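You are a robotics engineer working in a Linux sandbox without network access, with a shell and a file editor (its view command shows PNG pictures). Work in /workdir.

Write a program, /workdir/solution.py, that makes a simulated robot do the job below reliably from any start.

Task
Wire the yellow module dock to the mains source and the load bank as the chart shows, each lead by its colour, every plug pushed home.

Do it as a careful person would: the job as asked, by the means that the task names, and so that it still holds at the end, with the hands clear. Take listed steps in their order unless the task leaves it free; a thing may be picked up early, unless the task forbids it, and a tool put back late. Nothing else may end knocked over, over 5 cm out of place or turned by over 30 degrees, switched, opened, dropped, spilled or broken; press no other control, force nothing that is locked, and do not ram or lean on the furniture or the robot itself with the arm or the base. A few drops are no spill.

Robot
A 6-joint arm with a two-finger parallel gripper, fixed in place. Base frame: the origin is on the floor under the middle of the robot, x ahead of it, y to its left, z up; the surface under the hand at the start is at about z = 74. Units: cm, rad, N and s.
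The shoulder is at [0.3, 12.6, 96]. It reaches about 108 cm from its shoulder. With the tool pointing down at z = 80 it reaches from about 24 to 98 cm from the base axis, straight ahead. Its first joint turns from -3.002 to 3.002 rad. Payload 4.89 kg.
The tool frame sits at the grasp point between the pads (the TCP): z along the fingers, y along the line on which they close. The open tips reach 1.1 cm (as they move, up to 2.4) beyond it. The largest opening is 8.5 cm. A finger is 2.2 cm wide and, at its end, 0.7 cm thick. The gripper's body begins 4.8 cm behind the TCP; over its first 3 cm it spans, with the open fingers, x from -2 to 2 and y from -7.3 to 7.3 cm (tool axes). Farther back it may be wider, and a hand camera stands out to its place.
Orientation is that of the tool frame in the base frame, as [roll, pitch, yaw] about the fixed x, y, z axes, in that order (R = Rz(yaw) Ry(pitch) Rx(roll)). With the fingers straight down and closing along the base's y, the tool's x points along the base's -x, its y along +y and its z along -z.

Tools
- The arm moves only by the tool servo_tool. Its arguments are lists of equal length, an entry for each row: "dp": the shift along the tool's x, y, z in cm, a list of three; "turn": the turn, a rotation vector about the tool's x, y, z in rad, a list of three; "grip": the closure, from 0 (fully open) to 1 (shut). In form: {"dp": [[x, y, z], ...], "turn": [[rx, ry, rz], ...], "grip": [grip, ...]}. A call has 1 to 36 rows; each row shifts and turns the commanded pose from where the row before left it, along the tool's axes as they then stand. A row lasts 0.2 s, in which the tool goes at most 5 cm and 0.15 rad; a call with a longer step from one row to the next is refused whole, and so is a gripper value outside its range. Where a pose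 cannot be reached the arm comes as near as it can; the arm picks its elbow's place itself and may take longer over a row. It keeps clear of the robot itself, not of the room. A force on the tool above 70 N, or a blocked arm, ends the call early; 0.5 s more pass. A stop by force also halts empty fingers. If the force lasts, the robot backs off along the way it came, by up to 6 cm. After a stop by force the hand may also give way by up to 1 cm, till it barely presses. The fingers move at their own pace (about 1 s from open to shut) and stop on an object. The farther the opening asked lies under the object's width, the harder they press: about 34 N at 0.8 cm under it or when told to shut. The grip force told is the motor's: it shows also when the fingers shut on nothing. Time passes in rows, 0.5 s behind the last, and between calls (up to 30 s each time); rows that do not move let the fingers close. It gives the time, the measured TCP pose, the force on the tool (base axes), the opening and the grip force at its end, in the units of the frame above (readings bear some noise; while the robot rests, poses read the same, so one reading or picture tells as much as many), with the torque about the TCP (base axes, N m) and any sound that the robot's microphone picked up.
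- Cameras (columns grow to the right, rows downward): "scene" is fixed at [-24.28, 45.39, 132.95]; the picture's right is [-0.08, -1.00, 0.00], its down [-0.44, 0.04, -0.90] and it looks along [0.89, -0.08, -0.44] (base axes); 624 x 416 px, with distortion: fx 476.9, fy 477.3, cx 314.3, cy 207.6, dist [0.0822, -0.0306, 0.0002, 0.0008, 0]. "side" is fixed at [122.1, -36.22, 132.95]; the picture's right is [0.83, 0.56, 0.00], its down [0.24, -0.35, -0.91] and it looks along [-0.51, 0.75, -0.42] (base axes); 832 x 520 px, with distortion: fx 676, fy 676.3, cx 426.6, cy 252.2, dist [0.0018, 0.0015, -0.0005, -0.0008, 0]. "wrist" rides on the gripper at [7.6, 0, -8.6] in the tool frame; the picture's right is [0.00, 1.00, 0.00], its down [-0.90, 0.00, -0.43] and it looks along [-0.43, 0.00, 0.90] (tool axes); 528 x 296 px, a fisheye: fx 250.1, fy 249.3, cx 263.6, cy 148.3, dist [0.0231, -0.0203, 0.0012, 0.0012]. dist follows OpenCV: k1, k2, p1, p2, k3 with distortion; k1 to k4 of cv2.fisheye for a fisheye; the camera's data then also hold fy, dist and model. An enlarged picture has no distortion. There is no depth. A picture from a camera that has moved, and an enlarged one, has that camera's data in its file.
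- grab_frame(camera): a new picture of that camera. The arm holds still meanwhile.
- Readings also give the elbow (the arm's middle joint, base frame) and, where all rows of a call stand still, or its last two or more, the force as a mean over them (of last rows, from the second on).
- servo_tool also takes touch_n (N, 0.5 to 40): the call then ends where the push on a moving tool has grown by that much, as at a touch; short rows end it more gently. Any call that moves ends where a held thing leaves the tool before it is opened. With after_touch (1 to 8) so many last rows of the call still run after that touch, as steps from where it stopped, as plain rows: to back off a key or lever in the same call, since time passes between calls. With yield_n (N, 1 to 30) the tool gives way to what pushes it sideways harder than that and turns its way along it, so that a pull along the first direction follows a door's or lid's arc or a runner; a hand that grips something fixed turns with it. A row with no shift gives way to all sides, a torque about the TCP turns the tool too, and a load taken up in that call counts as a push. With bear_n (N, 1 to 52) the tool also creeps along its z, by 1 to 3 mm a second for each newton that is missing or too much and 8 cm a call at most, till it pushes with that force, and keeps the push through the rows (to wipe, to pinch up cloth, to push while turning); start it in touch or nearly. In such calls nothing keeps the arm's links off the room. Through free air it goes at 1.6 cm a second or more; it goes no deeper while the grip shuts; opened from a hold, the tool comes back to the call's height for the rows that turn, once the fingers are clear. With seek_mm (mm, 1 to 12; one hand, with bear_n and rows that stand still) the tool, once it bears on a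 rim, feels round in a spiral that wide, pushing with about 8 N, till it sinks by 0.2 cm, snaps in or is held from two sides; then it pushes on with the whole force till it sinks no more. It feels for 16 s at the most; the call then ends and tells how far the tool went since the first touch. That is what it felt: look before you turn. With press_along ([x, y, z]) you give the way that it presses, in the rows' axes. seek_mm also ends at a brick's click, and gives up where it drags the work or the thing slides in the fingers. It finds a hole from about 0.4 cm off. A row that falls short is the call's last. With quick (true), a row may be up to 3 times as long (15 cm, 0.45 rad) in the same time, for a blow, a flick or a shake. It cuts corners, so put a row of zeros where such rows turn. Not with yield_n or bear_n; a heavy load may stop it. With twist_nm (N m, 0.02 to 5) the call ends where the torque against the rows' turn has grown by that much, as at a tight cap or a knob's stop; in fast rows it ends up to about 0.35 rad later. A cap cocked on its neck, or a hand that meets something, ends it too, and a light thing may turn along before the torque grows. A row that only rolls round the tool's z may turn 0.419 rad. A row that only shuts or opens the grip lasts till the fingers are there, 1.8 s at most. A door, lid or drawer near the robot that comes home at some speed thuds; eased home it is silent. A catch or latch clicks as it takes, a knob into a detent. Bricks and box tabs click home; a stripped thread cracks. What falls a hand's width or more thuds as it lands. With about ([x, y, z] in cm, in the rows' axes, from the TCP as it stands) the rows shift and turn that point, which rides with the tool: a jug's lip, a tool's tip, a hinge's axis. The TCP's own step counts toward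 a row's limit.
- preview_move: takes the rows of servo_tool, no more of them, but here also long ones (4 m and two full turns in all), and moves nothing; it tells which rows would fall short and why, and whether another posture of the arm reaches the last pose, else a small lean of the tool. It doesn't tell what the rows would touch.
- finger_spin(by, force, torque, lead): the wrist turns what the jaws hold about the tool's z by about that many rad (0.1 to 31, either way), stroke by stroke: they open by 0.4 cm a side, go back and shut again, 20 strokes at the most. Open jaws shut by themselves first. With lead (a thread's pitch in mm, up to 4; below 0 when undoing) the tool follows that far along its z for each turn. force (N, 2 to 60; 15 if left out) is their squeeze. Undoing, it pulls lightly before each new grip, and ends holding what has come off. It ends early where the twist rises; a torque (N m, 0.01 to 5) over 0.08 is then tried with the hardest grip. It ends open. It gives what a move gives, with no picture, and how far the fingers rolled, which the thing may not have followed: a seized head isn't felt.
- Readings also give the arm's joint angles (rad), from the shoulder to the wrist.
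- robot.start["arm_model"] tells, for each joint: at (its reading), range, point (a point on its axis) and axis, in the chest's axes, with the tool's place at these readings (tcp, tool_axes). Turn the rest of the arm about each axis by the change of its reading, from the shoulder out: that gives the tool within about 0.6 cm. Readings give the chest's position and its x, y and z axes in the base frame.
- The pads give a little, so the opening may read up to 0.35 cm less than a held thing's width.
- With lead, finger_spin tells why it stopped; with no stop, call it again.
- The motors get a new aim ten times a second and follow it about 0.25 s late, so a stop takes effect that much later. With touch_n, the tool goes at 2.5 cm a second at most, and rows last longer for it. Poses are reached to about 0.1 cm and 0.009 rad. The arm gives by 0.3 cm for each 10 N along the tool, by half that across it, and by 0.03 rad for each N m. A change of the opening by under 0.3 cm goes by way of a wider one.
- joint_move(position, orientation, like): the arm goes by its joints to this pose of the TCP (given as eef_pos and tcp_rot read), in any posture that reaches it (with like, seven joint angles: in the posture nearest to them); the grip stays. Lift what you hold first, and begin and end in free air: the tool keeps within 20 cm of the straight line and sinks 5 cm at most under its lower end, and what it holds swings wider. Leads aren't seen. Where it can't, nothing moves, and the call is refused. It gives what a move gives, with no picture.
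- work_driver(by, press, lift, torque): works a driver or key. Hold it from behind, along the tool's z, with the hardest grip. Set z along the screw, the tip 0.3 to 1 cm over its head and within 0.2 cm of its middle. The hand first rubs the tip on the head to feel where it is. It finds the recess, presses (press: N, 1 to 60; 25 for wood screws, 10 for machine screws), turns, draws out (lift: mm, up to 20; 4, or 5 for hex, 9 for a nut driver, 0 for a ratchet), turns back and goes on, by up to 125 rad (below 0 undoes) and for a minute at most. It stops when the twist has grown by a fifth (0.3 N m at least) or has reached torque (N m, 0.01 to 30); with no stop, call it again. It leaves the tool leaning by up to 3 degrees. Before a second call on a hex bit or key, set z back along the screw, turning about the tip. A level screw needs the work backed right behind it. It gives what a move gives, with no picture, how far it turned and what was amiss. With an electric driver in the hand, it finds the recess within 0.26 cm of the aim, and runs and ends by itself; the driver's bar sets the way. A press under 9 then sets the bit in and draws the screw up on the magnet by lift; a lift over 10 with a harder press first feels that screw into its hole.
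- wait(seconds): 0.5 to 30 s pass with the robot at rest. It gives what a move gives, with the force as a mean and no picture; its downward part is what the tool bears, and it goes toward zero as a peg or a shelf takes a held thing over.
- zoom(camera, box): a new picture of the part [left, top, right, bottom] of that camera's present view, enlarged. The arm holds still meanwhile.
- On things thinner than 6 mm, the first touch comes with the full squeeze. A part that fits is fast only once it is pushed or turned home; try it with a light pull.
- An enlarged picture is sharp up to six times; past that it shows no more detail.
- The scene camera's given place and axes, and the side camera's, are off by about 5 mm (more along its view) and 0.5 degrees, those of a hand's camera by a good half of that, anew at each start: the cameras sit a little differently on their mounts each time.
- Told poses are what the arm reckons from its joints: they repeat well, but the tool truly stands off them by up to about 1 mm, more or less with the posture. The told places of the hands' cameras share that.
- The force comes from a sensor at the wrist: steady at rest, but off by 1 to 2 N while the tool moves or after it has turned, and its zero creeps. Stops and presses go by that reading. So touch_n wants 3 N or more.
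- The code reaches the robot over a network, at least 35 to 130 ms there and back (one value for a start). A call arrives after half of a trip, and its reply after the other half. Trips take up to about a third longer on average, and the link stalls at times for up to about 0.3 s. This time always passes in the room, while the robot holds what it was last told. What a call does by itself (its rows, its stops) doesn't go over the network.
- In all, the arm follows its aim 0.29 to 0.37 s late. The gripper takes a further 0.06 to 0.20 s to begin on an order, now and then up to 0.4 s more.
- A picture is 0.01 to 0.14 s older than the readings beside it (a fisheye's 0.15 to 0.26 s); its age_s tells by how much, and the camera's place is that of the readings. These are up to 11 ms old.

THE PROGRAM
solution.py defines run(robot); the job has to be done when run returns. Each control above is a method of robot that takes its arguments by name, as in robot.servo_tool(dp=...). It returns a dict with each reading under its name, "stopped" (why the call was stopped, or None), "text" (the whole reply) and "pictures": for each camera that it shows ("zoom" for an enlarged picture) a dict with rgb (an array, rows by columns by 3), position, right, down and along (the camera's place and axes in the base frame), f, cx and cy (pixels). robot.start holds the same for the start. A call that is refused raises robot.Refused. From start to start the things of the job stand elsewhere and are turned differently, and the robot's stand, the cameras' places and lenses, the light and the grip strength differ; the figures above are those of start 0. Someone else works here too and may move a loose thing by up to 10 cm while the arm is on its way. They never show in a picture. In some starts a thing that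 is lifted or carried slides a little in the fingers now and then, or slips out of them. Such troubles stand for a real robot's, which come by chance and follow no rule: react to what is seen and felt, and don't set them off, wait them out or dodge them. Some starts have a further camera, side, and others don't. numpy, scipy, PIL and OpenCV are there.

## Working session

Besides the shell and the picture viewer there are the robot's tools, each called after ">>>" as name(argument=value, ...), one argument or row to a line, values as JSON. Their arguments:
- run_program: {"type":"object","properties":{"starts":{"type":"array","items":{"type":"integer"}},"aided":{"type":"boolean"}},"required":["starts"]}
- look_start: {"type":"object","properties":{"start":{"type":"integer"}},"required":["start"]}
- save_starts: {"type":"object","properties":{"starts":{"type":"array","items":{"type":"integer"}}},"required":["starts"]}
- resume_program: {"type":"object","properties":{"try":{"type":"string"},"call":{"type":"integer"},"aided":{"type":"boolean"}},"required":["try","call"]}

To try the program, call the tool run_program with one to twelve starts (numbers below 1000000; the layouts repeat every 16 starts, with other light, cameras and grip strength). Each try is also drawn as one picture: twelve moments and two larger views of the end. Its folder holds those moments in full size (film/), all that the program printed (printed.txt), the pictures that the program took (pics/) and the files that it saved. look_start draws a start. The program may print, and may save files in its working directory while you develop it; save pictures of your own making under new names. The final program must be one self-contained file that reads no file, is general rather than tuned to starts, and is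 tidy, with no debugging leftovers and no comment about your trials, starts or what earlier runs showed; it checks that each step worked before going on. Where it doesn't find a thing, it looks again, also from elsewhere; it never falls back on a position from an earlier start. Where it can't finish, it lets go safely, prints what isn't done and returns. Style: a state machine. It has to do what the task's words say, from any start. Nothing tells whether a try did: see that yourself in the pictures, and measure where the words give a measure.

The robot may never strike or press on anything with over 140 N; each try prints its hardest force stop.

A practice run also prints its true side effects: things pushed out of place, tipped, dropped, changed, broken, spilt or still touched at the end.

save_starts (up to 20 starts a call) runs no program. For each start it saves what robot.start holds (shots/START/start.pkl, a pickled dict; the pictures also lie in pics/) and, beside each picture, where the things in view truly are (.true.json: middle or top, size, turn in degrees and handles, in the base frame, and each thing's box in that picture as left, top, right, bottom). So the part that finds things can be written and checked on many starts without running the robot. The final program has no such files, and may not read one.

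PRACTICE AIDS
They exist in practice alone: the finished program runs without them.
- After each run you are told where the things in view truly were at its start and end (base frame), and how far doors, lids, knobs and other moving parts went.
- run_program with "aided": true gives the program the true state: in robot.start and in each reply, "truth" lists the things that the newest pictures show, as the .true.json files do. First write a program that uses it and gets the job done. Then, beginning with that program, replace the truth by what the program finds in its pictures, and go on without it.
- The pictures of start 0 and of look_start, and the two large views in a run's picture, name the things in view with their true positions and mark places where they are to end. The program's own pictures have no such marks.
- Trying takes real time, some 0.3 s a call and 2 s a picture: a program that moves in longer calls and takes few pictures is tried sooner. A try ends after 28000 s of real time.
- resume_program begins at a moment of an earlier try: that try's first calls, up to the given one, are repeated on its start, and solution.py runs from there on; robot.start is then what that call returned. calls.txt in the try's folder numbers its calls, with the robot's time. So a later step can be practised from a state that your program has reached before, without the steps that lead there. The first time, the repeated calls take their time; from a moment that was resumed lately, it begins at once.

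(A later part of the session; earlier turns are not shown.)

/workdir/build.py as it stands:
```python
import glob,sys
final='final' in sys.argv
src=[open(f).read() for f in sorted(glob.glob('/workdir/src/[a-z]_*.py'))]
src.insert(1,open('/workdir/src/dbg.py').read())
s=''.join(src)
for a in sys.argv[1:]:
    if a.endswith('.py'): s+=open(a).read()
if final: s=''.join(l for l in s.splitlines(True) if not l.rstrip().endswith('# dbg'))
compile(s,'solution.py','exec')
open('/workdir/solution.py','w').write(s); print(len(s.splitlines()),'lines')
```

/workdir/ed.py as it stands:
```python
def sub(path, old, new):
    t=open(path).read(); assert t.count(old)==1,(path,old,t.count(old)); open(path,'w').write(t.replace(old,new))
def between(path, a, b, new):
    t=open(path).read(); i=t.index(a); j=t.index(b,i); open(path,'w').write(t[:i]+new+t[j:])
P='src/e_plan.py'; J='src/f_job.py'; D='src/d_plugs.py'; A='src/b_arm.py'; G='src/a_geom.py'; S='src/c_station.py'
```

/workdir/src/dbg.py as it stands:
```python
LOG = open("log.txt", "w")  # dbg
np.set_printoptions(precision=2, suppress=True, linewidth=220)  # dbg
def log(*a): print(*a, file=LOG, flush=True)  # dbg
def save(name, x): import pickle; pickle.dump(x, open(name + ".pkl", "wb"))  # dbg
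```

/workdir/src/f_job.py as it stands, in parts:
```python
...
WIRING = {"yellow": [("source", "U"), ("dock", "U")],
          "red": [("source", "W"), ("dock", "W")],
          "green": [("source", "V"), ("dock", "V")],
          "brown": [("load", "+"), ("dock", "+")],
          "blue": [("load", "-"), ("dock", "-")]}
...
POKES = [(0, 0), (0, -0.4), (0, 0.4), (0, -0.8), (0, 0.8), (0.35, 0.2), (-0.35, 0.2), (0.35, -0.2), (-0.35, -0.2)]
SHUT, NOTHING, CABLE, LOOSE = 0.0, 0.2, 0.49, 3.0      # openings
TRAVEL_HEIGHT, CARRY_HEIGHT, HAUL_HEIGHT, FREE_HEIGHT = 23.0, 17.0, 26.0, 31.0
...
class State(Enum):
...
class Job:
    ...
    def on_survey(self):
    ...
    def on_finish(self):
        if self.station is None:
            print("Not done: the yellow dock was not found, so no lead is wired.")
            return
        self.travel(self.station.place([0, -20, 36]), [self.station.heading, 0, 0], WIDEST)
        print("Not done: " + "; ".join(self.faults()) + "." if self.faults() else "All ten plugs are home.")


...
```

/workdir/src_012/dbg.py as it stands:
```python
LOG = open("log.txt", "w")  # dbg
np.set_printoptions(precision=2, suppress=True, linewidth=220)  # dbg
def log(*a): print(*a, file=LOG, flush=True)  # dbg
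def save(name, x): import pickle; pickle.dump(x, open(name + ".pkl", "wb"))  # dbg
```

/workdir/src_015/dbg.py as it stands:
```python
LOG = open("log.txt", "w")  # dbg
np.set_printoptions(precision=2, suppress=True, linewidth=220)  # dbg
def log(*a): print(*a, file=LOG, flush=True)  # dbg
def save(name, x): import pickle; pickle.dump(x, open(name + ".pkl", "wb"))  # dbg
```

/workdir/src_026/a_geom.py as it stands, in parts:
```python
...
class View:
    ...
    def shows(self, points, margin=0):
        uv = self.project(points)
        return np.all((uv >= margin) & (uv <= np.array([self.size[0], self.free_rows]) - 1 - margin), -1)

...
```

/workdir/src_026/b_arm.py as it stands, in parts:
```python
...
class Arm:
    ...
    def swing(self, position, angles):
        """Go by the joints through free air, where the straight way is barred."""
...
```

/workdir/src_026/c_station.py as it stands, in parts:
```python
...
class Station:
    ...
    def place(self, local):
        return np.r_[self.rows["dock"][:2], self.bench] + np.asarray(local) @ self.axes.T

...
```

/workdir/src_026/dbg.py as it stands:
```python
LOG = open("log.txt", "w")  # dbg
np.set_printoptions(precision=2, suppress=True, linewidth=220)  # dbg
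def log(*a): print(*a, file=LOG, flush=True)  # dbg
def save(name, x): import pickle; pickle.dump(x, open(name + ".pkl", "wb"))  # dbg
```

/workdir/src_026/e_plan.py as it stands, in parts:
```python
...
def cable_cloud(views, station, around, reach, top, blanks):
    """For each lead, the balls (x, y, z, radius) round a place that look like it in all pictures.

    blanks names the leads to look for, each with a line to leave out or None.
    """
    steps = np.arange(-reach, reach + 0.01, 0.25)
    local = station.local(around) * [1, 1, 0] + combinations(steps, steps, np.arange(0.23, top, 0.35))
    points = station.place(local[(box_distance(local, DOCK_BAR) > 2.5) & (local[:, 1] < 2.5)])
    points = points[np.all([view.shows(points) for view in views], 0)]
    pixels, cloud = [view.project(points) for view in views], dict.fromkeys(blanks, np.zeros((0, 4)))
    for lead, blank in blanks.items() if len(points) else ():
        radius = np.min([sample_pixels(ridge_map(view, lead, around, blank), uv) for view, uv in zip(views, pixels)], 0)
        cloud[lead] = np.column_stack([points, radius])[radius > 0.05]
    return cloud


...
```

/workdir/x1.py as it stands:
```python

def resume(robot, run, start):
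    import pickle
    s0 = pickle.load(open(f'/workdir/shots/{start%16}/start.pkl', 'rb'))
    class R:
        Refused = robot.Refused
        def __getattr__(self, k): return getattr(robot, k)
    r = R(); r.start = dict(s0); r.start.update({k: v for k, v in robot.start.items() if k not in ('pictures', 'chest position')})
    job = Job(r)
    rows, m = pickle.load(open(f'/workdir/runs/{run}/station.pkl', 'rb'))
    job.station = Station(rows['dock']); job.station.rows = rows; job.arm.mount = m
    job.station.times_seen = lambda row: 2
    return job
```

```bash
cd /workdir && python3 - <<'E'
from ed import *
sub(J,"SHUT, NOTHING, CABLE, LOOSE = 0.0, 0.2, 0.49, 3.0 ","SHUT, NOTHING, CABLE, LOOSE = 0.0, 0.2, 0.5, 3.0 ")
sub(P,"""    points = points[np.all([view.shows(points) for view in views], 0)]
""","""    points = points[np.all([view.shows(points) for view in views], 0)] if views else points[:0]
""")
E
tail -1 runs/026_start33/calls.txt; cat > x3.py <<'E'

def run(robot):
    import pickle
    if robot.start["time_s"] < 20:
        job = resume(robot, "012_start3", 3)
        job.robot.start["pictures"] = {"wrist": job.robot.start["pictures"]["wrist"]}
        true = dict(job.station.rows)
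        print(job.on_survey())
        print(job.station.rows, true)
        job.arm.swing(job.station.place([20, -15, 35]), [job.station.heading + 1, 0, 0.2])
        print(job.arm.position, job.station.place([20, -15, 35]), job.arm.angles)
        job.on_finish()
        return
    job = resume(robot, "026_start33", 33)
    job.fitted = {s: c for c, ss in WIRING.items() for s in ss}
    job.socket, job.colour = ("dock", "V"), "green"
    job.proud[job.socket] = 0.41; job.pushes[job.socket] = 3
    job.on_survey = lambda: State.REGRIP
    job.run()
E
python3 build.py x1.py x3.py
```

```text
353 784.5 s servo_tool
1625 lines
```

>>> resume_program(
  try="026_start33",
  call=353,
)

```text
start 33: the program ran to its end; ended at 861 s after 40 calls; force stops 0; side effects: none; picture: runs/027_start33/film.png
truly, at the start (base frame, cm): yellow power lead middle [43.6, 61.1, 74.3]; yellow test plug middle [49.3, 45.4, 74.7], turned -154.0 degrees; yellow test plug middle [53.2, 47.2, 74.7], turned 28.0 degrees; green power lead middle [31.6, 50.6, 74.3]; green test plug middle [36.0, 34.4, 74.7], turned -158.0 degrees; green test plug middle [39.9, 36.1, 74.7], turned -158.0 degrees; red power lead middle [43.3, 49.1, 74.4]; red test plug middle [52.5, 35.1, 74.7], turned -135.0 degrees; red test plug middle [55.5, 38.2, 74.7], turned 46.0 degrees; brown power lead middle [68.5, 17.1, 74.7]; brown test plug middle [63.6, 33.2, 74.7], turned -168.0 degrees; brown test plug middle [67.9, 33.8, 74.7], turned -168.0 degrees; blue power lead middle [60.7, 18.7, 74.4]; blue test plug middle [44.9, 24.3, 74.7], turned -116.0 degrees; blue test plug middle [46.8, 28.2, 74.7], turned -116.0 degrees
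truly, at the end (base frame, cm): yellow power lead middle [34.9, 52.1, 80.4]; yellow test plug middle [33.9, 69.9, 81.8], turned 135.0 degrees; yellow test plug middle [52.7, 51.1, 86.4], turned -44.0 degrees; green power lead middle [37.1, 48.8, 79.5]; green test plug middle [56.6, 47.2, 86.4], turned -48.0 degrees; green test plug middle [37.8, 66.0, 81.8], turned -43.0 degrees; red power lead middle [41.4, 48.5, 81.4]; red test plug middle [60.5, 43.3, 86.4], turned -45.0 degrees; red test plug middle [41.6, 62.2, 81.8], turned -44.0 degrees; brown power lead middle [67.6, 18.8, 79.4]; brown test plug middle [66.1, 37.7, 86.4], turned 133.0 degrees; brown test plug middle [85.8, 18.0, 81.8], turned 135.0 degrees; blue power lead middle [66.6, 19.6, 79.7]; blue test plug middle [69.9, 33.9, 86.4], turned -43.0 degrees; blue test plug middle [81.9, 21.9, 81.8], turned 136.0 degrees
All ten plugs are home.
```

>>> resume_program(
  try="012_start3",
  call=1,
)

```text
start 3: the program ran to its end; ended at 40 s after 20 calls; force stops 0; side effects: none; picture: runs/028_start3/film.png
truly, at the start (base frame, cm): yellow power lead middle [55.4, 52.6, 74.3]; yellow test plug middle [66.6, 40.1, 74.7], turned -131.0 degrees; yellow test plug middle [69.5, 43.4, 74.7], turned 52.0 degrees; green power lead middle [41.4, 53.6, 74.3]; green test plug middle [46.9, 37.7, 74.7], turned -154.0 degrees; green test plug middle [50.7, 39.6, 74.7], turned -154.0 degrees; red power lead middle [44.8, 40.0, 74.5]; red test plug middle [59.3, 31.9, 74.7], turned -107.0 degrees; red test plug middle [60.5, 36.0, 74.7], turned 74.0 degrees; brown power lead middle [82.0, 17.0, 74.5]; brown test plug middle [73.1, 31.1, 74.7], turned 23.0 degrees; brown test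 plug middle [76.5, 32.9, 74.7], turned 28.0 degrees; blue power lead middle [82.7, 17.4, 74.5]; blue test plug middle [66.2, 19.5, 74.7], turned 72.0 degrees; blue test plug middle [67.0, 23.5, 74.8], turned 66.0 degrees
truly, at the end (base frame, cm): yellow power lead middle [55.4, 52.6, 74.3]; yellow test plug middle [66.6, 40.1, 74.7], turned -131.0 degrees; yellow test plug middle [69.5, 43.4, 74.7], turned 52.0 degrees; green power lead middle [41.4, 53.6, 74.3]; green test plug middle [46.9, 37.7, 74.7], turned -154.0 degrees; green test plug middle [50.7, 39.6, 74.7], turned -154.0 degrees; red power lead middle [44.8, 40.0, 74.5]; red test plug middle [59.3, 31.9, 74.7], turned -107.0 degrees; red test plug middle [60.5, 36.0, 74.7], turned 74.0 degrees; brown power lead middle [82.0, 17.0, 74.5]; brown test plug middle [73.1, 31.1, 74.7], turned 23.0 degrees; brown test plug middle [76.5, 32.9, 74.7], turned 28.0 degrees; blue power lead middle [82.7, 17.4, 74.5]; blue test plug middle [66.2, 19.5, 74.7], turned 72.0 degrees; blue test plug middle [67.0, 23.5, 74.8], turned 66.0 degrees
State.CHOOSE
{'dock': array([73.16, 47.21, 86.38,  0.79]), 'source': array([49.62, 70.82, 81.73,  0.79]), 'load': array([95.72, 24.66, 81.77,  0.79])} {'dock': array([73.16, 47.21, 86.36,  0.79]), 'source': array([49.6 , 70.78, 81.77,  0.79]), 'load': array([95.7 , 24.66, 81.76,  0.79])}
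[ 76.76  22.47 109.  ] [ 76.76  22.47 109.  ] [ 1.79 -0.    0.2 ]
Not done: the yellow plug is not in source U; the yellow plug is not in dock U; the red plug is not in source W; the red plug is not in dock W; the green plug is not in source V; the green plug is not in dock V; the brown plug is not in load +; the brown plug is not in dock +; the blue plug is not in load -; the blue plug is not in dock -.
```

```bash
cd /workdir && grep -v picture runs/027_start33/log.txt | head -30 | cut -c1-170; python3 build.py
```

```text
-- SURVEY green ('dock', 'V')
-- REGRIP green ('dock', 'V')
move 788.5 [55.41 45.95 92.12] [0.78 0.   0.2 ] err [0.05 0.01 0.01] F [ 0.53 -0.35  0.88] w 3.01  
move 791.2 [55.41 45.95 88.12] [0.78 0.   0.2 ] err [-0.02  0.    0.02] F [ 0.14  0.06 -0.74] w 3.01  
move 793.0 [55.39 45.95 88.14] [ 0.78 -0.    0.2 ] err [ 0.   -0.01  0.01] F [-0.1  -0.24 -0.58] w 1.48  
move 796.3 [51.85 42.41 88.15] [ 0.78 -0.    0.2 ] err [-0.01  0.03 -0.05] F [ 0.41 -0.09 -0.55] w 1.48 pop 
-- CARRY green ('dock', 'V')
move 799.7 [46.66 37.23 93.02] [ 0.78  0.   -0.25] err [ 0.03 -0.06  0.07] F [ 0.83 -1.08  1.03] w 1.48 pop 
held [0.51 0.   0.   0.2  0.  ] -> [0.71 0.1  0.01 0.18 0.  ] fit 0.91
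-- ENTER green ('dock', 'V')
move 801.8 [52.12 42.53 89.13] [0.78 0.   0.18] err [ 0.01 -0.02  0.03] F [ 0.4 -0.4 -1. ] w 1.48 pop 
move 803.9 [53.75 44.15 88.13] [0.78 0.   0.18] err [ 0.    0.01 -0.05] F [-0.2  -0.04  0.67] w 1.48 pop 
move 805.3 [53.89 44.29 88.13] [0.78 0.   0.18] err [ 0.01 -0.   -0.  ] F [-0.47  0.42  0.55] w 1.48 pop 
move 808.0 [55.09 45.49 88.13] [0.78 0.   0.18] err [-0.14 -0.04  0.15] F [-3.9 -2.9  2.2] w 1.48 pop 
poke (0, 0) depth 1.07
-- PUSH green ('dock', 'V')
move 810.5 [56.11 46.6  88.28] [0.78 0.   0.18] err [-0.62 -0.59 -0.08] F [-2.6 -2.6  0.2] w 1.44 snap stopped in row 9: the force on the tool changed by
move 812.2 [55.21 45.73 88.2 ] [ 0.78 -0.    0.17] err [ 0.1   0.   -0.01] F [-0.29  0.53 -0.09] w 2.92 snap 
move 815.8 [54.96 45.38 94.19] [ 0.78 -0.    0.17] err [-0.06 -0.02  0.  ] F [0.22 0.27 0.51] w 2.95 snap 
pushed green ('dock', 'V') depth 1.84 proud 0.08 fit 1.00 snap
===== CHOOSE green ('dock', 'V')
-- CHECK green ('dock', 'V')
move 821.4 [ 54.9   45.36 105.  ] [ 0.78 -0.    0.17] err [-0.03 -0.02  0.02] F [ 0.36 -1.3  -0.13] w 2.95 snap 
move 824.8 [81.35 25.93 98.26] [ 0.78 -0.35 -0.1 ] err [ 0.04 -0.14 -0.05] F [ 0.44 -1.33  1.45] w 2.92 snap 
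move 827.7 [79.04 15.14 98.99] [0.78 0.   0.42] err [0.01 0.1  0.08] F [-0.3  -0.01 -1.32] w 2.92 snap 
move 830.2 [86.54 17.2  98.56] [0.78 0.22 0.05] err [-0.04 -0.04 -0.09] F [ 0.22 -0.39  0.62] w 2.92 snap 
check ('load', '-') proud 0.04 fit 1.00
check ('load', '+') proud 0.03 fit 1.00
move 833.2 [ 73.93  33.25 102.85] [ 0.78  0.35 -0.1 ] err [ 0.01  0.06 -0.  ] F [ 0.72 -0.12  1.16] w 2.92 snap 
move 836.1 [ 63.14  30.99 103.58] [0.78 0.   0.42] err [ 0.01  0.02 -0.02] F [-0.51 -1.09 -0.15] w 2.92 snap 
1593 lines
```

>>> run_program(
  starts=[32,34,35,36,37,39,40,41,42,43,44,54],
)

```text
start 32: the program ran to its end; ended at 1152 s after 497 calls; force stops 0; side effects: none; picture: runs/029_start32/film.png
truly, at the start (base frame, cm): yellow power lead middle [42.4, 56.1, 74.3]; yellow test plug middle [52.5, 42.9, 74.7], turned -131.0 degrees; yellow test plug middle [55.6, 46.2, 74.7], turned -121.0 degrees; green power lead middle [35.2, 38.4, 74.3]; green test plug middle [43.9, 24.0, 74.7], turned -143.0 degrees; green test plug middle [47.3, 26.7, 74.7], turned -142.0 degrees; red power lead middle [39.0, 41.5, 74.7]; red test plug middle [49.9, 29.4, 74.7], turned -143.0 degrees; red test plug middle [53.7, 33.3, 74.7], turned -119.0 degrees; brown power lead middle [77.7, 15.7, 74.3]; brown test plug middle [63.7, 25.2, 74.7], turned -133.0 degrees; brown test plug middle [66.6, 28.1, 74.7], turned -132.0 degrees; blue power lead middle [76.3, 11.5, 74.5]; blue test plug middle [60.3, 15.8, 74.7], turned 67.0 degrees; blue test plug middle [61.3, 19.5, 74.7], turned 63.0 degrees
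truly, at the end (base frame, cm): yellow power lead middle [37.2, 47.5, 80.6]; yellow test plug middle [56.3, 47.5, 86.4], turned -44.0 degrees; yellow test plug middle [37.4, 66.4, 81.8], turned -158.0 degrees; green power lead middle [40.9, 43.1, 80.2]; green test plug middle [60.2, 43.6, 86.4], turned 134.0 degrees; green test plug middle [41.3, 62.5, 81.8], turned 135.0 degrees; red power lead middle [46.2, 40.8, 80.9]; red test plug middle [64.1, 39.7, 86.4], turned 135.0 degrees; red test plug middle [45.2, 58.6, 81.8], turned -45.0 degrees; brown power lead middle [76.0, 17.9, 80.1]; brown test plug middle [69.5, 34.2, 86.4], turned 136.0 degrees; brown test plug middle [89.4, 14.4, 81.8], turned 135.0 degrees; blue power lead middle [70.6, 13.1, 80.6]; blue test plug middle [73.5, 30.3, 86.4], turned -45.0 degrees; blue test plug middle [85.5, 18.3, 81.8], turned 135.0 degrees
All ten plugs are home.

start 34: the program ran to its end; ended at 887 s after 367 calls; force stops 0; side effects: none; picture: runs/029_start34/film.png
truly, at the start (base frame, cm): yellow power lead middle [41.1, 60.0, 74.5]; yellow test plug middle [54.3, 49.9, 74.7], turned -120.0 degrees; yellow test plug middle [56.7, 53.4, 74.7], turned -121.0 degrees; green power lead middle [29.5, 59.8, 74.4]; green test plug middle [35.9, 43.2, 74.7], turned -156.0 degrees; green test plug middle [37.9, 46.8, 74.7], turned -157.0 degrees; red power lead middle [51.7, 56.2, 74.5]; red test plug middle [59.6, 41.9, 74.7], turned -147.0 degrees; red test plug middle [63.2, 44.3, 74.7], turned 33.0 degrees; brown power lead middle [76.1, 15.3, 74.3]; brown test plug middle [68.0, 30.0, 74.7], turned -159.0 degrees; brown test plug middle [72.0, 31.5, 74.7], turned -159.0 degrees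; blue power lead middle [68.1, 23.5, 74.5]; blue test plug middle [55.6, 32.5, 74.7], turned 67.0 degrees; blue test plug middle [57.3, 36.5, 74.7], turned -114.0 degrees
truly, at the end (base frame, cm): yellow power lead middle [39.0, 55.6, 79.8]; yellow test plug middle [37.4, 73.5, 81.8], turned -45.0 degrees; yellow test plug middle [56.3, 54.6, 86.4], turned -46.0 degrees; green power lead middle [42.6, 51.2, 80.9]; green test plug middle [60.2, 50.7, 86.4], turned 137.0 degrees; green test plug middle [41.3, 69.6, 81.8], turned -45.0 degrees; red power lead middle [46.4, 48.8, 80.2]; red test plug middle [45.2, 65.7, 81.8], turned -45.0 degrees; red test plug middle [64.1, 46.8, 86.4], turned -46.0 degrees; brown power lead middle [70.0, 21.8, 80.3]; brown test plug middle [69.6, 41.3, 86.4], turned -44.0 degrees; brown test plug middle [89.4, 21.5, 81.8], turned 134.0 degrees; blue power lead middle [68.7, 22.2, 80.4]; blue test plug middle [73.5, 37.4, 86.4], turned -44.0 degrees; blue test plug middle [85.5, 25.4, 81.8], turned -44.0 degrees
All ten plugs are home.

start 35: the program ran to its end; ended at 764 s after 347 calls; force stops 0; side effects: none; picture: runs/029_start35/film.png
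truly, at the start (base frame, cm): yellow power lead middle [55.4, 52.6, 74.3]; yellow test plug middle [66.6, 40.1, 74.7], turned -131.0 degrees; yellow test plug middle [69.5, 43.4, 74.7], turned 52.0 degrees; green power lead middle [41.4, 53.6, 74.3]; green test plug middle [46.9, 37.7, 74.7], turned -154.0 degrees; green test plug middle [50.7, 39.6, 74.7], turned -154.0 degrees; red power lead middle [44.8, 40.0, 74.5]; red test plug middle [59.3, 31.9, 74.7], turned -107.0 degrees; red test plug middle [60.5, 36.0, 74.7], turned 74.0 degrees; brown power lead middle [82.0, 17.0, 74.5]; brown test plug middle [73.1, 31.1, 74.7], turned 23.0 degrees; brown test plug middle [76.5, 32.9, 74.7], turned 28.0 degrees; blue power lead middle [82.7, 17.4, 74.5]; blue test plug middle [66.2, 19.5, 74.7], turned 72.0 degrees; blue test plug middle [67.0, 23.5, 74.8], turned 66.0 degrees
truly, at the end (base frame, cm): yellow power lead middle [46.0, 55.6, 79.9]; yellow test plug middle [44.5, 73.5, 81.8], turned -47.0 degrees; yellow test plug middle [63.3, 54.6, 86.4], turned -45.0 degrees; green power lead middle [49.0, 50.4, 80.0]; green test plug middle [67.2, 50.7, 86.4], turned -49.0 degrees; green test plug middle [48.4, 69.6, 81.8], turned 135.0 degrees; red power lead middle [51.1, 46.9, 79.1]; red test plug middle [71.1, 46.8, 86.4], turned -46.0 degrees; red test plug middle [52.3, 65.7, 81.8], turned 145.0 degrees; brown power lead middle [80.6, 22.2, 80.4]; brown test plug middle [76.7, 41.2, 86.4], turned -45.0 degrees; brown test plug middle [96.5, 21.5, 81.8], turned -44.0 degrees; blue power lead middle [76.3, 21.9, 79.9]; blue test plug middle [80.5, 37.4, 86.4], turned -48.0 degrees; blue test plug middle [92.6, 25.4, 81.8], turned -48.0 degrees
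All ten plugs are home.

start 36: the program ran to its end; ended at 858 s after 361 calls; force stops 0; side effects: none; picture: runs/029_start36/film.png
truly, at the start (base frame, cm): yellow power lead middle [49.2, 57.9, 74.4]; yellow test plug middle [59.4, 45.5, 74.7], turned -133.0 degrees; yellow test plug middle [63.2, 47.7, 74.7], turned 49.0 degrees; green power lead middle [35.6, 48.1, 74.3]; green test plug middle [43.3, 33.2, 74.7], turned -146.0 degrees; green test plug middle [46.9, 35.7, 74.7], turned -146.0 degrees; red power lead middle [50.5, 46.7, 74.3]; red test plug middle [54.3, 30.4, 74.7], turned -165.0 degrees; red test plug middle [58.3, 31.7, 74.7], turned -160.0 degrees; brown power lead middle [84.8, 27.0, 79.8]; brown test plug middle [70.7, 28.8, 74.7], turned 76.0 degrees; brown test plug middle [71.8, 33.1, 74.7], turned -104.0 degrees; blue power lead middle [80.5, 16.9, 74.3]; blue test plug middle [63.8, 18.7, 74.7], turned 77.0 degrees; blue test plug middle [64.8, 22.9, 74.7], turned 77.0 degrees
truly, at the end (base frame, cm): yellow power lead middle [43.2, 52.5, 79.8]; yellow test plug middle [40.9, 69.9, 81.8], turned -45.0 degrees; yellow test plug middle [59.8, 51.1, 86.4], turned -45.0 degrees; green power lead middle [45.1, 47.0, 79.5]; green test plug middle [63.7, 47.2, 86.4], turned -44.0 degrees; green test plug middle [44.8, 66.0, 81.8], turned 116.0 degrees; red power lead middle [49.0, 44.3, 81.1]; red test plug middle [67.6, 43.3, 86.4], turned 130.0 degrees; red test plug middle [48.7, 62.1, 81.8], turned -40.0 degrees; brown power lead middle [75.3, 20.1, 80.8]; brown test plug middle [92.9, 18.0, 81.8], turned -45.0 degrees; brown test plug middle [73.1, 37.7, 86.4], turned 135.0 degrees; blue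 power lead middle [73.0, 17.0, 80.2]; blue test plug middle [77.0, 33.9, 86.4], turned -34.0 degrees; blue test plug middle [89.0, 21.8, 81.8], turned -48.0 degrees
All ten plugs are home.

start 37: the program ran to its end; ended at 746 s after 345 calls; force stops 0; side effects: none; picture: runs/029_start37/film.png
truly, at the start (base frame, cm): yellow power lead middle [46.5, 46.8, 74.3]; yellow test plug middle [59.1, 35.7, 74.7], turned -124.0 degrees; yellow test plug middle [61.5, 39.3, 74.7], turned 58.0 degrees; green power lead middle [24.2, 44.0, 74.3]; green test plug middle [37.4, 33.6, 74.7], turned -121.0 degrees; green test plug middle [39.6, 37.2, 74.7], turned -121.0 degrees; red power lead middle [37.5, 38.8, 74.4]; red test plug middle [51.8, 29.8, 74.7], turned -109.0 degrees; red test plug middle [53.2, 33.9, 74.7], turned 72.0 degrees; brown power lead middle [81.5, 15.6, 74.3]; brown test plug middle [69.8, 24.9, 74.7], turned -112.0 degrees; brown test plug middle [71.3, 28.9, 74.7], turned -113.0 degrees; blue power lead middle [69.8, 3.1, 74.3]; blue test plug middle [58.5, 15.6, 74.7], turned 35.0 degrees; blue test plug middle [62.0, 18.0, 74.7], turned 35.0 degrees
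truly, at the end (base frame, cm): yellow power lead middle [39.2, 48.2, 79.2]; yellow test plug middle [37.4, 66.4, 81.8], turned -48.0 degrees; yellow test plug middle [56.3, 47.5, 86.4], turned 137.0 degrees; green power lead middle [41.5, 42.3, 79.6]; green test plug middle [60.2, 43.6, 86.4], turned 168.0 degrees; green test plug middle [41.3, 62.5, 81.8], turned 137.0 degrees; red power lead middle [43.2, 40.8, 79.9]; red test plug middle [64.0, 39.8, 86.4], turned 145.0 degrees; red test plug middle [45.2, 58.6, 81.8], turned 134.0 degrees; brown power lead middle [72.7, 17.3, 80.6]; brown test plug middle [89.4, 14.4, 81.8], turned -60.0 degrees; brown test plug middle [69.6, 34.2, 86.4], turned -45.0 degrees; blue power lead middle [68.5, 13.8, 79.8]; blue test plug middle [73.5, 30.3, 86.4], turned -42.0 degrees; blue test plug middle [85.5, 18.3, 81.8], turned 135.0 degrees
All ten plugs are home.

start 39: the program ran to its end; ended at 792 s after 347 calls; force stops 0; side effects: none; picture: runs/029_start39/film.png
truly, at the start (base frame, cm): yellow power lead middle [51.4, 55.7, 74.3]; yellow test plug middle [60.2, 42.6, 74.7], turned -155.0 degrees; yellow test plug middle [64.1, 44.4, 74.7], turned -158.0 degrees; green power lead middle [36.3, 47.7, 74.3]; green test plug middle [44.4, 33.0, 74.7], turned -144.0 degrees; green test plug middle [47.9, 35.6, 74.7], turned -144.0 degrees; red power lead middle [46.3, 43.8, 74.3]; red test plug middle [55.5, 29.5, 74.7], turned -132.0 degrees; red test plug middle [58.3, 32.8, 74.7], turned 49.0 degrees; brown power lead middle [77.9, 13.7, 74.6]; brown test plug middle [72.2, 29.2, 74.7], turned -159.0 degrees; brown test plug middle [76.8, 30.7, 74.7], turned -168.0 degrees;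 blue power lead middle [79.8, 12.5, 74.5]; blue test plug middle [63.3, 15.7, 74.7], turned -113.0 degrees; blue test plug middle [64.7, 19.9, 74.7], turned -110.0 degrees
truly, at the end (base frame, cm): yellow power lead middle [42.6, 52.8, 80.8]; yellow test plug middle [40.9, 69.9, 81.8], turned -45.0 degrees; yellow test plug middle [59.8, 51.1, 86.4], turned -45.0 degrees; green power lead middle [44.5, 47.2, 80.8]; green test plug middle [63.7, 47.2, 86.4], turned -44.0 degrees; green test plug middle [44.8, 66.0, 81.8], turned -45.0 degrees; red power lead middle [48.8, 43.2, 81.6]; red test plug middle [67.6, 43.3, 86.4], turned -45.0 degrees; red test plug middle [48.7, 62.1, 81.8], turned -45.0 degrees; brown power lead middle [76.4, 19.5, 83.8]; brown test plug middle [73.1, 37.7, 86.4], turned 133.0 degrees; brown test plug middle [92.9, 18.0, 81.8], turned 134.0 degrees; blue power lead middle [78.2, 18.3, 81.0]; blue test plug middle [77.0, 33.9, 86.4], turned -44.0 degrees; blue test plug middle [89.0, 21.8, 81.8], turned -59.0 degrees
All ten plugs are home.

start 40: the program ran to its end; ended at 1139 s after 462 calls; force stops 0; side effects: none; picture: runs/029_start40/film.png
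truly, at the start (base frame, cm): yellow power lead middle [47.5, 70.5, 74.5]; yellow test plug middle [55.5, 56.9, 74.7], turned -160.0 degrees; yellow test plug middle [59.5, 58.5, 74.8], turned 4.0 degrees; green power lead middle [29.4, 54.9, 74.3]; green test plug middle [40.1, 41.9, 74.7], turned -133.0 degrees; green test plug middle [43.0, 45.1, 74.7], turned -134.0 degrees; red power lead middle [45.3, 61.8, 74.3]; red test plug middle [50.9, 46.0, 74.7], turned -155.0 degrees; red test plug middle [54.8, 47.9, 74.7], turned 28.0 degrees; brown power lead middle [82.0, 30.4, 74.3]; brown test plug middle [71.0, 40.6, 74.7], turned -116.0 degrees; brown test plug middle [72.9, 44.5, 74.7], turned -119.0 degrees; blue power lead middle [69.0, 17.5, 74.3]; blue test plug middle [60.4, 31.9, 74.7], turned 24.0 degrees; blue test plug middle [64.3, 33.6, 74.7], turned 24.0 degrees
truly, at the end (base frame, cm): yellow power lead middle [39.5, 62.1, 80.0]; yellow test plug middle [37.4, 80.5, 81.8], turned 136.0 degrees; yellow test plug middle [56.3, 61.7, 86.4], turned 135.0 degrees; green power lead middle [40.8, 57.2, 80.1]; green test plug middle [60.2, 57.8, 86.4], turned -45.0 degrees; green test plug middle [41.3, 76.6, 81.8], turned 136.0 degrees; red power lead middle [45.7, 55.8, 80.3]; red test plug middle [64.1, 53.9, 86.4], turned -90.0 degrees; red test plug middle [45.2, 72.8, 81.8], turned -48.0 degrees; brown power lead middle [73.0, 31.8, 80.6]; brown test plug middle [89.4, 28.6, 81.8], turned 96.0 degrees; brown test plug middle [69.6, 48.4, 86.4], turned -45.0 degrees; blue power lead middle [68.3, 28.1, 79.7]; blue test plug middle [73.5, 44.5, 86.4], turned 132.0 degrees; blue test plug middle [85.5, 32.5, 81.8], turned 135.0 degrees
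All ten plugs are home.

start 41: the program ran to its end; ended at 1073 s after 417 calls; force stops 0; side effects: none; picture: runs/029_start41/film.png
truly, at the start (base frame, cm): yellow power lead middle [45.9, 44.2, 74.3]; yellow test plug middle [55.7, 30.5, 74.7], turned -137.0 degrees; yellow test plug middle [58.8, 33.4, 74.7], turned 45.0 degrees; green power lead middle [40.2, 30.1, 74.3]; green test plug middle [50.2, 16.6, 74.7], turned -136.0 degrees; green test plug middle [53.3, 19.6, 74.7], turned -137.0 degrees; red power lead middle [36.9, 41.1, 74.3]; red test plug middle [47.5, 28.0, 74.7], turned -134.0 degrees; red test plug middle [50.4, 31.1, 74.7], turned 47.0 degrees; brown power lead middle [87.6, 8.4, 74.3]; brown test plug middle [73.5, 17.6, 74.7], turned -131.0 degrees; brown test plug middle [76.4, 20.9, 74.7], turned -131.0 degrees; blue power lead middle [66.5, 6.2, 74.3]; blue test plug middle [58.5, 21.0, 74.7], turned 21.0 degrees; blue test plug middle [62.5, 22.6, 74.7], turned 21.0 degrees
truly, at the end (base frame, cm): yellow power lead middle [39.7, 42.5, 78.8]; yellow test plug middle [37.4, 59.3, 81.8], turned -47.0 degrees; yellow test plug middle [56.3, 40.4, 86.4], turned 135.0 degrees; green power lead middle [42.0, 38.4, 80.8]; green test plug middle [60.2, 36.6, 86.4], turned 125.0 degrees; green test plug middle [41.3, 55.4, 81.8], turned 135.0 degrees; red power lead middle [46.3, 34.7, 81.0]; red test plug middle [64.1, 32.7, 86.4], turned -45.0 degrees; red test plug middle [45.2, 51.5, 81.8], turned 135.0 degrees; brown power lead middle [72.0, 9.1, 80.9]; brown test plug middle [89.4, 7.4, 81.8], turned -45.0 degrees; brown test plug middle [69.6, 27.1, 86.4], turned -46.0 degrees; blue power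 lead middle [69.2, 6.3, 80.3]; blue test plug middle [73.5, 23.3, 86.4], turned -45.0 degrees; blue test plug middle [85.5, 11.2, 81.8], turned 134.0 degrees
All ten plugs are home.

start 42: the program ran to its end; ended at 926 s after 387 calls; force stops 0; side effects: none; picture: runs/029_start42/film.png
truly, at the start (base frame, cm): yellow power lead middle [49.6, 63.9, 74.4]; yellow test plug middle [61.5, 51.8, 74.7], turned 53.0 degrees; yellow test plug middle [63.6, 55.2, 74.7], turned 53.0 degrees; green power lead middle [35.7, 40.4, 71.9]; green test plug middle [50.3, 32.8, 74.7], turned -106.0 degrees; green test plug middle [51.3, 37.0, 74.7], turned -104.0 degrees; red power lead middle [45.5, 58.3, 74.3]; red test plug middle [55.0, 44.5, 74.7], turned -135.0 degrees; red test plug middle [58.2, 47.1, 74.7], turned 44.0 degrees; brown power lead middle [74.9, 21.3, 74.6]; brown test plug middle [68.0, 37.2, 74.7], turned -161.0 degrees; brown test plug middle [72.4, 37.1, 74.7], turned 27.0 degrees; blue power lead middle [71.6, 25.6, 74.6]; blue test plug middle [56.3, 30.0, 74.7], turned 70.0 degrees; blue test plug middle [55.9, 32.9, 74.7], turned 65.0 degrees
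truly, at the end (base frame, cm): yellow power lead middle [42.4, 58.9, 79.2]; yellow test plug middle [40.9, 77.0, 81.8], turned -46.0 degrees; yellow test plug middle [59.8, 58.1, 86.4], turned 136.0 degrees; green power lead middle [44.6, 53.8, 79.7]; green test plug middle [63.7, 54.2, 86.4], turned -45.0 degrees; green test plug middle [44.8, 73.1, 81.8], turned -45.0 degrees; red power lead middle [47.9, 51.4, 81.1]; red test plug middle [67.6, 50.3, 86.4], turned 129.0 degrees; red test plug middle [48.7, 69.2, 81.8], turned 71.0 degrees; brown power lead middle [73.5, 25.8, 80.7]; brown test plug middle [73.1, 44.8, 86.4], turned 134.0 degrees; brown test plug middle [92.9, 25.0, 81.8], turned -45.0 degrees; blue power lead middle [72.8, 25.0, 79.7]; blue test plug middle [77.0, 40.9, 86.4], turned -65.0 degrees; blue test plug middle [89.0, 28.9, 81.8], turned -45.0 degrees
All ten plugs are home.

start 43: the program ran to its end; ended at 904 s after 389 calls; force stops 0; side effects: none; picture: runs/029_start43/film.png
truly, at the start (base frame, cm): yellow power lead middle [51.0, 63.5, 74.4]; yellow test plug middle [61.4, 51.1, 74.7], turned -144.0 degrees; yellow test plug middle [64.8, 53.7, 74.7], turned -144.0 degrees; green power lead middle [37.1, 43.2, 74.2]; green test plug middle [50.7, 33.2, 74.7], turned -119.0 degrees; green test plug middle [52.7, 37.0, 74.7], turned -119.0 degrees; red power lead middle [51.7, 55.2, 74.3]; red test plug middle [57.8, 39.5, 74.7], turned -153.0 degrees; red test plug middle [61.6, 41.5, 74.7], turned 29.0 degrees; brown power lead middle [84.9, 26.4, 74.3]; brown test plug middle [72.4, 34.8, 74.7], turned -108.0 degrees; brown test plug middle [73.7, 38.9, 74.7], turned -109.0 degrees; blue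 power lead middle [83.1, 15.1, 74.3]; blue test plug middle [67.9, 22.3, 74.7], turned 57.0 degrees; blue test plug middle [70.3, 25.9, 74.7], turned 58.0 degrees
truly, at the end (base frame, cm): yellow power lead middle [42.4, 59.4, 80.9]; yellow test plug middle [40.9, 77.0, 81.8], turned 134.0 degrees; yellow test plug middle [59.8, 58.1, 86.4], turned -45.0 degrees; green power lead middle [44.1, 54.0, 80.2]; green test plug middle [63.7, 54.2, 86.4], turned -45.0 degrees; green test plug middle [44.8, 73.1, 81.8], turned -45.0 degrees; red power lead middle [49.7, 52.1, 80.6]; red test plug middle [67.6, 50.3, 86.4], turned 137.0 degrees; red test plug middle [48.7, 69.2, 81.8], turned 134.0 degrees; brown power lead middle [74.5, 26.9, 79.7]; brown test plug middle [92.9, 25.0, 81.8], turned 136.0 degrees; brown test plug middle [73.1, 44.8, 86.4], turned 139.0 degrees; blue power lead middle [71.9, 25.2, 78.8]; blue test plug middle [77.0, 40.9, 86.4], turned -45.0 degrees; blue test plug middle [89.0, 28.9, 81.8], turned 136.0 degrees
All ten plugs are home.

start 44: the program ran to its end; ended at 719 s after 345 calls; force stops 0; side effects: none; picture: runs/029_start44/film.png
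truly, at the start (base frame, cm): yellow power lead middle [54.1, 38.7, 74.6]; yellow test plug middle [69.1, 28.7, 74.7], turned -118.0 degrees; yellow test plug middle [69.2, 35.3, 74.7], turned 55.0 degrees; green power lead middle [34.2, 46.2, 74.3]; green test plug middle [41.9, 31.3, 74.7], turned -146.0 degrees; green test plug middle [45.5, 33.7, 74.7], turned -146.0 degrees; red power lead middle [51.4, 41.6, 74.3]; red test plug middle [58.5, 25.8, 74.7], turned -144.0 degrees; red test plug middle [61.8, 29.3, 74.8], turned -85.0 degrees; brown power lead middle [79.2, 4.4, 74.3]; brown test plug middle [70.4, 18.7, 74.7], turned -156.0 degrees; brown test plug middle [74.3, 20.5, 74.7], turned -156.0 degrees; blue power lead middle [66.5, 0.7, 74.3]; blue test plug middle [56.2, 14.1, 74.7], turned 30.0 degrees; blue test plug middle [60.0, 16.2, 74.7], turned 30.0 degrees
truly, at the end (base frame, cm): yellow power lead middle [46.7, 43.9, 79.4]; yellow test plug middle [44.5, 59.3, 81.8], turned -45.0 degrees; yellow test plug middle [63.3, 40.5, 86.4], turned 135.0 degrees; green power lead middle [47.9, 35.8, 79.9]; green test plug middle [67.2, 36.5, 86.4], turned -43.0 degrees; green test plug middle [48.4, 55.4, 81.8], turned 135.0 degrees; red power lead middle [51.1, 36.7, 80.2]; red test plug middle [71.1, 32.7, 86.4], turned -43.0 degrees; red test plug middle [52.2, 51.5, 81.8], turned -45.0 degrees; brown power lead middle [77.4, 7.8, 80.6]; brown test plug middle [76.7, 27.1, 86.4], turned -46.0 degrees; brown test plug middle [96.4, 7.3, 81.8], turned 137.0 degrees; blue power lead middle [75.9, 6.6, 80.1]; blue test plug middle [80.5, 23.3, 86.4], turned -45.0 degrees; blue test plug middle [92.6, 11.2, 81.8], turned -46.0 degrees
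All ten plugs are home.

start 54: the program ran to its end; ended at 1118 s after 477 calls; force stops 0; side effects: none; picture: runs/029_start54/film.png
truly, at the start (base frame, cm): yellow power lead middle [45.5, 49.6, 74.3]; yellow test plug middle [54.7, 35.3, 74.7], turned -132.0 degrees; yellow test plug middle [57.5, 38.5, 74.7], turned 51.0 degrees; green power lead middle [33.2, 41.1, 74.4]; green test plug middle [43.3, 27.2, 74.7], turned -137.0 degrees; green test plug middle [45.9, 30.8, 74.7], turned -137.0 degrees; red power lead middle [28.3, 50.5, 74.5]; red test plug middle [42.0, 41.3, 74.7], turned 62.0 degrees; red test plug middle [44.3, 44.5, 74.7], turned 64.0 degrees; brown power lead middle [79.2, 20.4, 74.3]; brown test plug middle [64.4, 28.2, 74.7], turned -125.0 degrees; brown test plug middle [66.8, 31.7, 74.7], turned -126.0 degrees; blue power lead middle [66.9, 12.0, 74.3]; blue test plug middle [51.7, 19.2, 74.7], turned 57.0 degrees; blue test plug middle [54.0, 22.8, 74.7], turned 58.0 degrees
truly, at the end (base frame, cm): yellow power lead middle [35.8, 52.7, 78.8]; yellow test plug middle [33.9, 69.9, 81.8], turned -47.0 degrees; yellow test plug middle [52.7, 51.1, 86.4], turned -45.0 degrees; green power lead middle [42.0, 48.6, 81.4]; green test plug middle [56.6, 47.1, 86.4], turned -47.0 degrees; green test plug middle [37.8, 66.0, 81.8], turned -47.0 degrees; red power lead middle [40.8, 44.4, 79.1]; red test plug middle [60.5, 43.3, 86.4], turned -46.0 degrees; red test plug middle [41.7, 62.1, 81.8], turned -47.0 degrees; brown power lead middle [68.8, 20.8, 79.4]; brown test plug middle [85.8, 18.0, 81.8], turned 134.0 degrees; brown test plug middle [66.1, 37.7, 86.4], turned -43.0 degrees; blue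 power lead middle [66.7, 17.8, 79.0]; blue test plug middle [69.9, 33.9, 86.4], turned -46.0 degrees; blue test plug middle [82.0, 21.9, 81.8], turned 135.0 degrees
All ten plugs are home.
```

```bash
cd /workdir && rm -rf src_029 && cp -r src src_029 && python3 summ.py 029 | grep -v -E "INS>GRA>CAR>ENT>PUS .*\| (\S+ ){1,2}\| depth .*snap $" | cut -c1-300; cat runs/029*/log.txt | grep '^check' | awk '{print $5}' | sort -n | tail -5
```

```text
# 029_start32 All ten plugs are home. | cycles 16
 1 yellow (source, U) INS>GRA>CAR [-11.97 -3.02 0.74] [0.97 0.23 0.01] 1.00 firm [ 0.21 -0.01 0.41] o5.8 t0.75 c1.76  |hov fit 1.00 |  |  |  
 2 yellow (source, U) INS>GRA>CAR [-11.35 -3.13 0.72] [0.91 0.42 0.01] 1.00 firm [ 0.4 -0.01 0.31] o5.8 t0.75 c1.46  |hov fit 1.00 |  |  |  
 3 yellow (source, U) INS>GRA>CAR>ENT>PUS>REG>PUS [-10.84 -3.49 0.78] [0.95 0.3 0.01] 1.00 firm [ 0.08 -0. 0.41] o3.9 t0.55 c1.20  |hov fit 1.00 | [ 0.23 -0.03 0.01 0.38 0.09] fit 0.83 | -0.32 1.08 | depth 3.34 proud 0.46 fit 0.99  ; depth 1.95 proud 0.04 fit 1.00 snap 
 6 red (dock, W) INS>GRA>SET [ -3.22 -20.31 0.71] [ 1. -0.05 0.01] 1.00 plug [-0.83 0. 0.01] o1.5 t0.00 c2.51  |hov fit 1.00 |  |  |  
 9 green (dock, V) INS>GRA>CAR [ -4.6 -26.92 0.73] [ 1. -0.1 0. ] 1.00 firm [-0.88 0. 0.2 ] o3.2 t0.00 c0.03  |hov fit 1.00 |  |  |  
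 11 brown (load, +) INS>GRA>CAR [ 9.12 -8.02 0.83] [-1. -0.06 -0. ] 1.00 firm [ 2.42 -0.06 0.1 ] o3.2 t0.00 c0.14  |hov fit 1.00 |  |  |  
 14 blue (load, -) INS>GRA [ 11.4 -17.61 0.8 ] [-0.94 -0.34 0. ] 1.00 firm [2.71 0.06 0.2 ] o3.2 t0.00 c1.30  |hov fit 0.88 |  |  |  
# 029_start34 All ten plugs are home. | cycles 11
 6 green (dock, V) INS>GRA>CAR>SET [-18.71 -26.89 0.82] [ 0.44 -0.9 -0. ] 1.00 firm [-1.89 -0.06 -0. ] o3.2 t0.00 c0.39  |hov fit 1.00 |  |  |  
# 029_start35 All ten plugs are home. | cycles 10
 11 blue (dock, -) CHE  |hov  |  |  |  ['HARD unreach']
# 029_start36 All ten plugs are home. | cycles 10
# 029_start37 All ten plugs are home. | cycles 10
# 029_start39 All ten plugs are home. | cycles 10
# 029_start40 All ten plugs are home. | cycles 15
 1 yellow (source, U) INS>GRA [-7.98 -1.45 0.87] [ 0.93 -0.37 -0.01] 1.00 plug [1.23 0.01 0.46] o3.8 t-0.75 c3.26  |hov fit 0.77 |  |  |  
 3 yellow (source, U) INS>GRA>SET [-7.09 -0.69 0.76] [ 0.98 -0.2 -0. ] 1.00 plug [1.21 0. 0.6 ] o6.4 t-0.95 c3.75  |hov fit 0.98 |  |  |  
 5 yellow (dock, U) INS>GRA>SET [-31.25 -1.09 0.73] [0.97 0.25 0. ] 0.89 cable [-2.57 0. -0.45] o2.2 t0.00 c5.24  |hov  |  |  |  
 6 yellow (dock, U) INS>GRA [-32.72 -1.31 0.73] [0.95 0.31 0.02] 0.87 cable [0.19 0. 0.6 ] o2.2 t0.00 c4.86  |hov  |  |  |  
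 7 yellow (dock, U) INS>GRA>SET [-31.1 -1.32 0.78] [0.95 0.31 0.01] 0.89 cable [0.62 0. 0.6 ] o2.2 t0.00 c5.34  |hov  |  |  |  
# 029_start41 All ten plugs are home. | cycles 13
 2 red (source, W) INS>GRA>SET [-10.04 -12.28 0.7 ] [1. 0.02 0. ] 1.00 plug [-1.21 0. -0.45] o3.4 t-0.45 c2.52  |hov fit 1.00 |  |  |  
 3 red (source, W) INS>GRA>CAR>SET [-10.08 -11.86 0.8 ] [ 0.99 -0.16 -0. ] 1.00 firm [-1.7 -0. 0.2] o5.8 t-0.75 c1.27  |hov fit 1.00 | [-0.56 -0.07 0.01 0.18 0. ] fit 0.88 |  |  
 5 yellow (dock, U) INS>GRA>SET [-20.48 -2.41 0.73] [ 0.91 -0.42 0.01] 1.00 plug [ 1.47 -0. 0.59] o3.4 t-0.45 c2.67  |hov fit 1.00 |  |  |  
# 029_start42 All ten plugs are home. | cycles 12
 4 yellow (dock, U) INS>GRA>CAR [-20.26 -7.09 0.76] [0.86 0.51 0.01] 1.00 firm [-0.24 0.06 0.11] o3.2 t0.00 c0.15  |hov fit 1.00 |  |  |  
 10 blue (load, -) INS>GRA>SET [ 4.28 -23.96 0.75] [-1. 0.01 -0.02] 0.87 plug [ 2.35 0.1 -0.02] o2.2 t0.00 c2.13  |hov fit 0.89 |  |  |  
# 029_start43 All ten plugs are home. | cycles 12
 2 yellow (source, U) INS>GRA>CAR [-6.86 -5.32 0.72] [ 0.99 -0.1 0.01] 1.00 firm [-0.13 -0.01 0.41] o5.8 t0.75 c2.31  |hov fit 1.00 |  |  |  
 3 yellow (source, U) INS>GRA>CAR [-6.61 -5.87 0.73] [ 1. -0.01 0.01] 1.00 firm [-0.04 -0.01 0.41] o5.8 t0.75 c1.43  |hov fit 1.00 |  |  |  
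# 029_start44 All ten plugs are home. | cycles 10
# 029_start54 All ten plugs are home. | cycles 15
 1 yellow (source, U) INS>GRA>CAR [-0.22 -7.08 0.77] [1. 0.06 0.01] 1.00 firm [-0.72 0.06 0.11] o3.2 t0.00 c0.49  |hov fit 1.00 |  |  |  
 6 red (dock, W) INS>GRA>SET [-12.61 -17.57 0.7 ] [0.91 0.42 0.01] 1.00 firm [-1.1 0.01 0.21] o5.8 t-0.75 c3.70 ('dock', 'U') |hov fit 0.72 |  |  |  
 7 yellow (dock, U) INS>GRA>SET [ -9.27 -19.94 0.82] [ 1. -0.01 -0.01] 1.00 plug [-0.8 0.1 -0.31] o2.2 t0.00 c2.26  |hov fit 1.00 |  |  |  
 12 blue (load, -) INS>GRA>CAR [ 9. -20.6 0.76] [-0.98 -0.21 0.01] 1.00 firm [2.57 0. 0.21] o3.2 t0.00 c0.01  |hov fit 1.00 |  |  |  
 15 blue (dock, -) CHE>REG>PUS  |hov  |  |  | depth 2.06 proud 0.08 fit 1.00  ["('source', 'V') proud 0.18 fit 1.00"]
0.10
0.11
0.11
0.15
0.18
```

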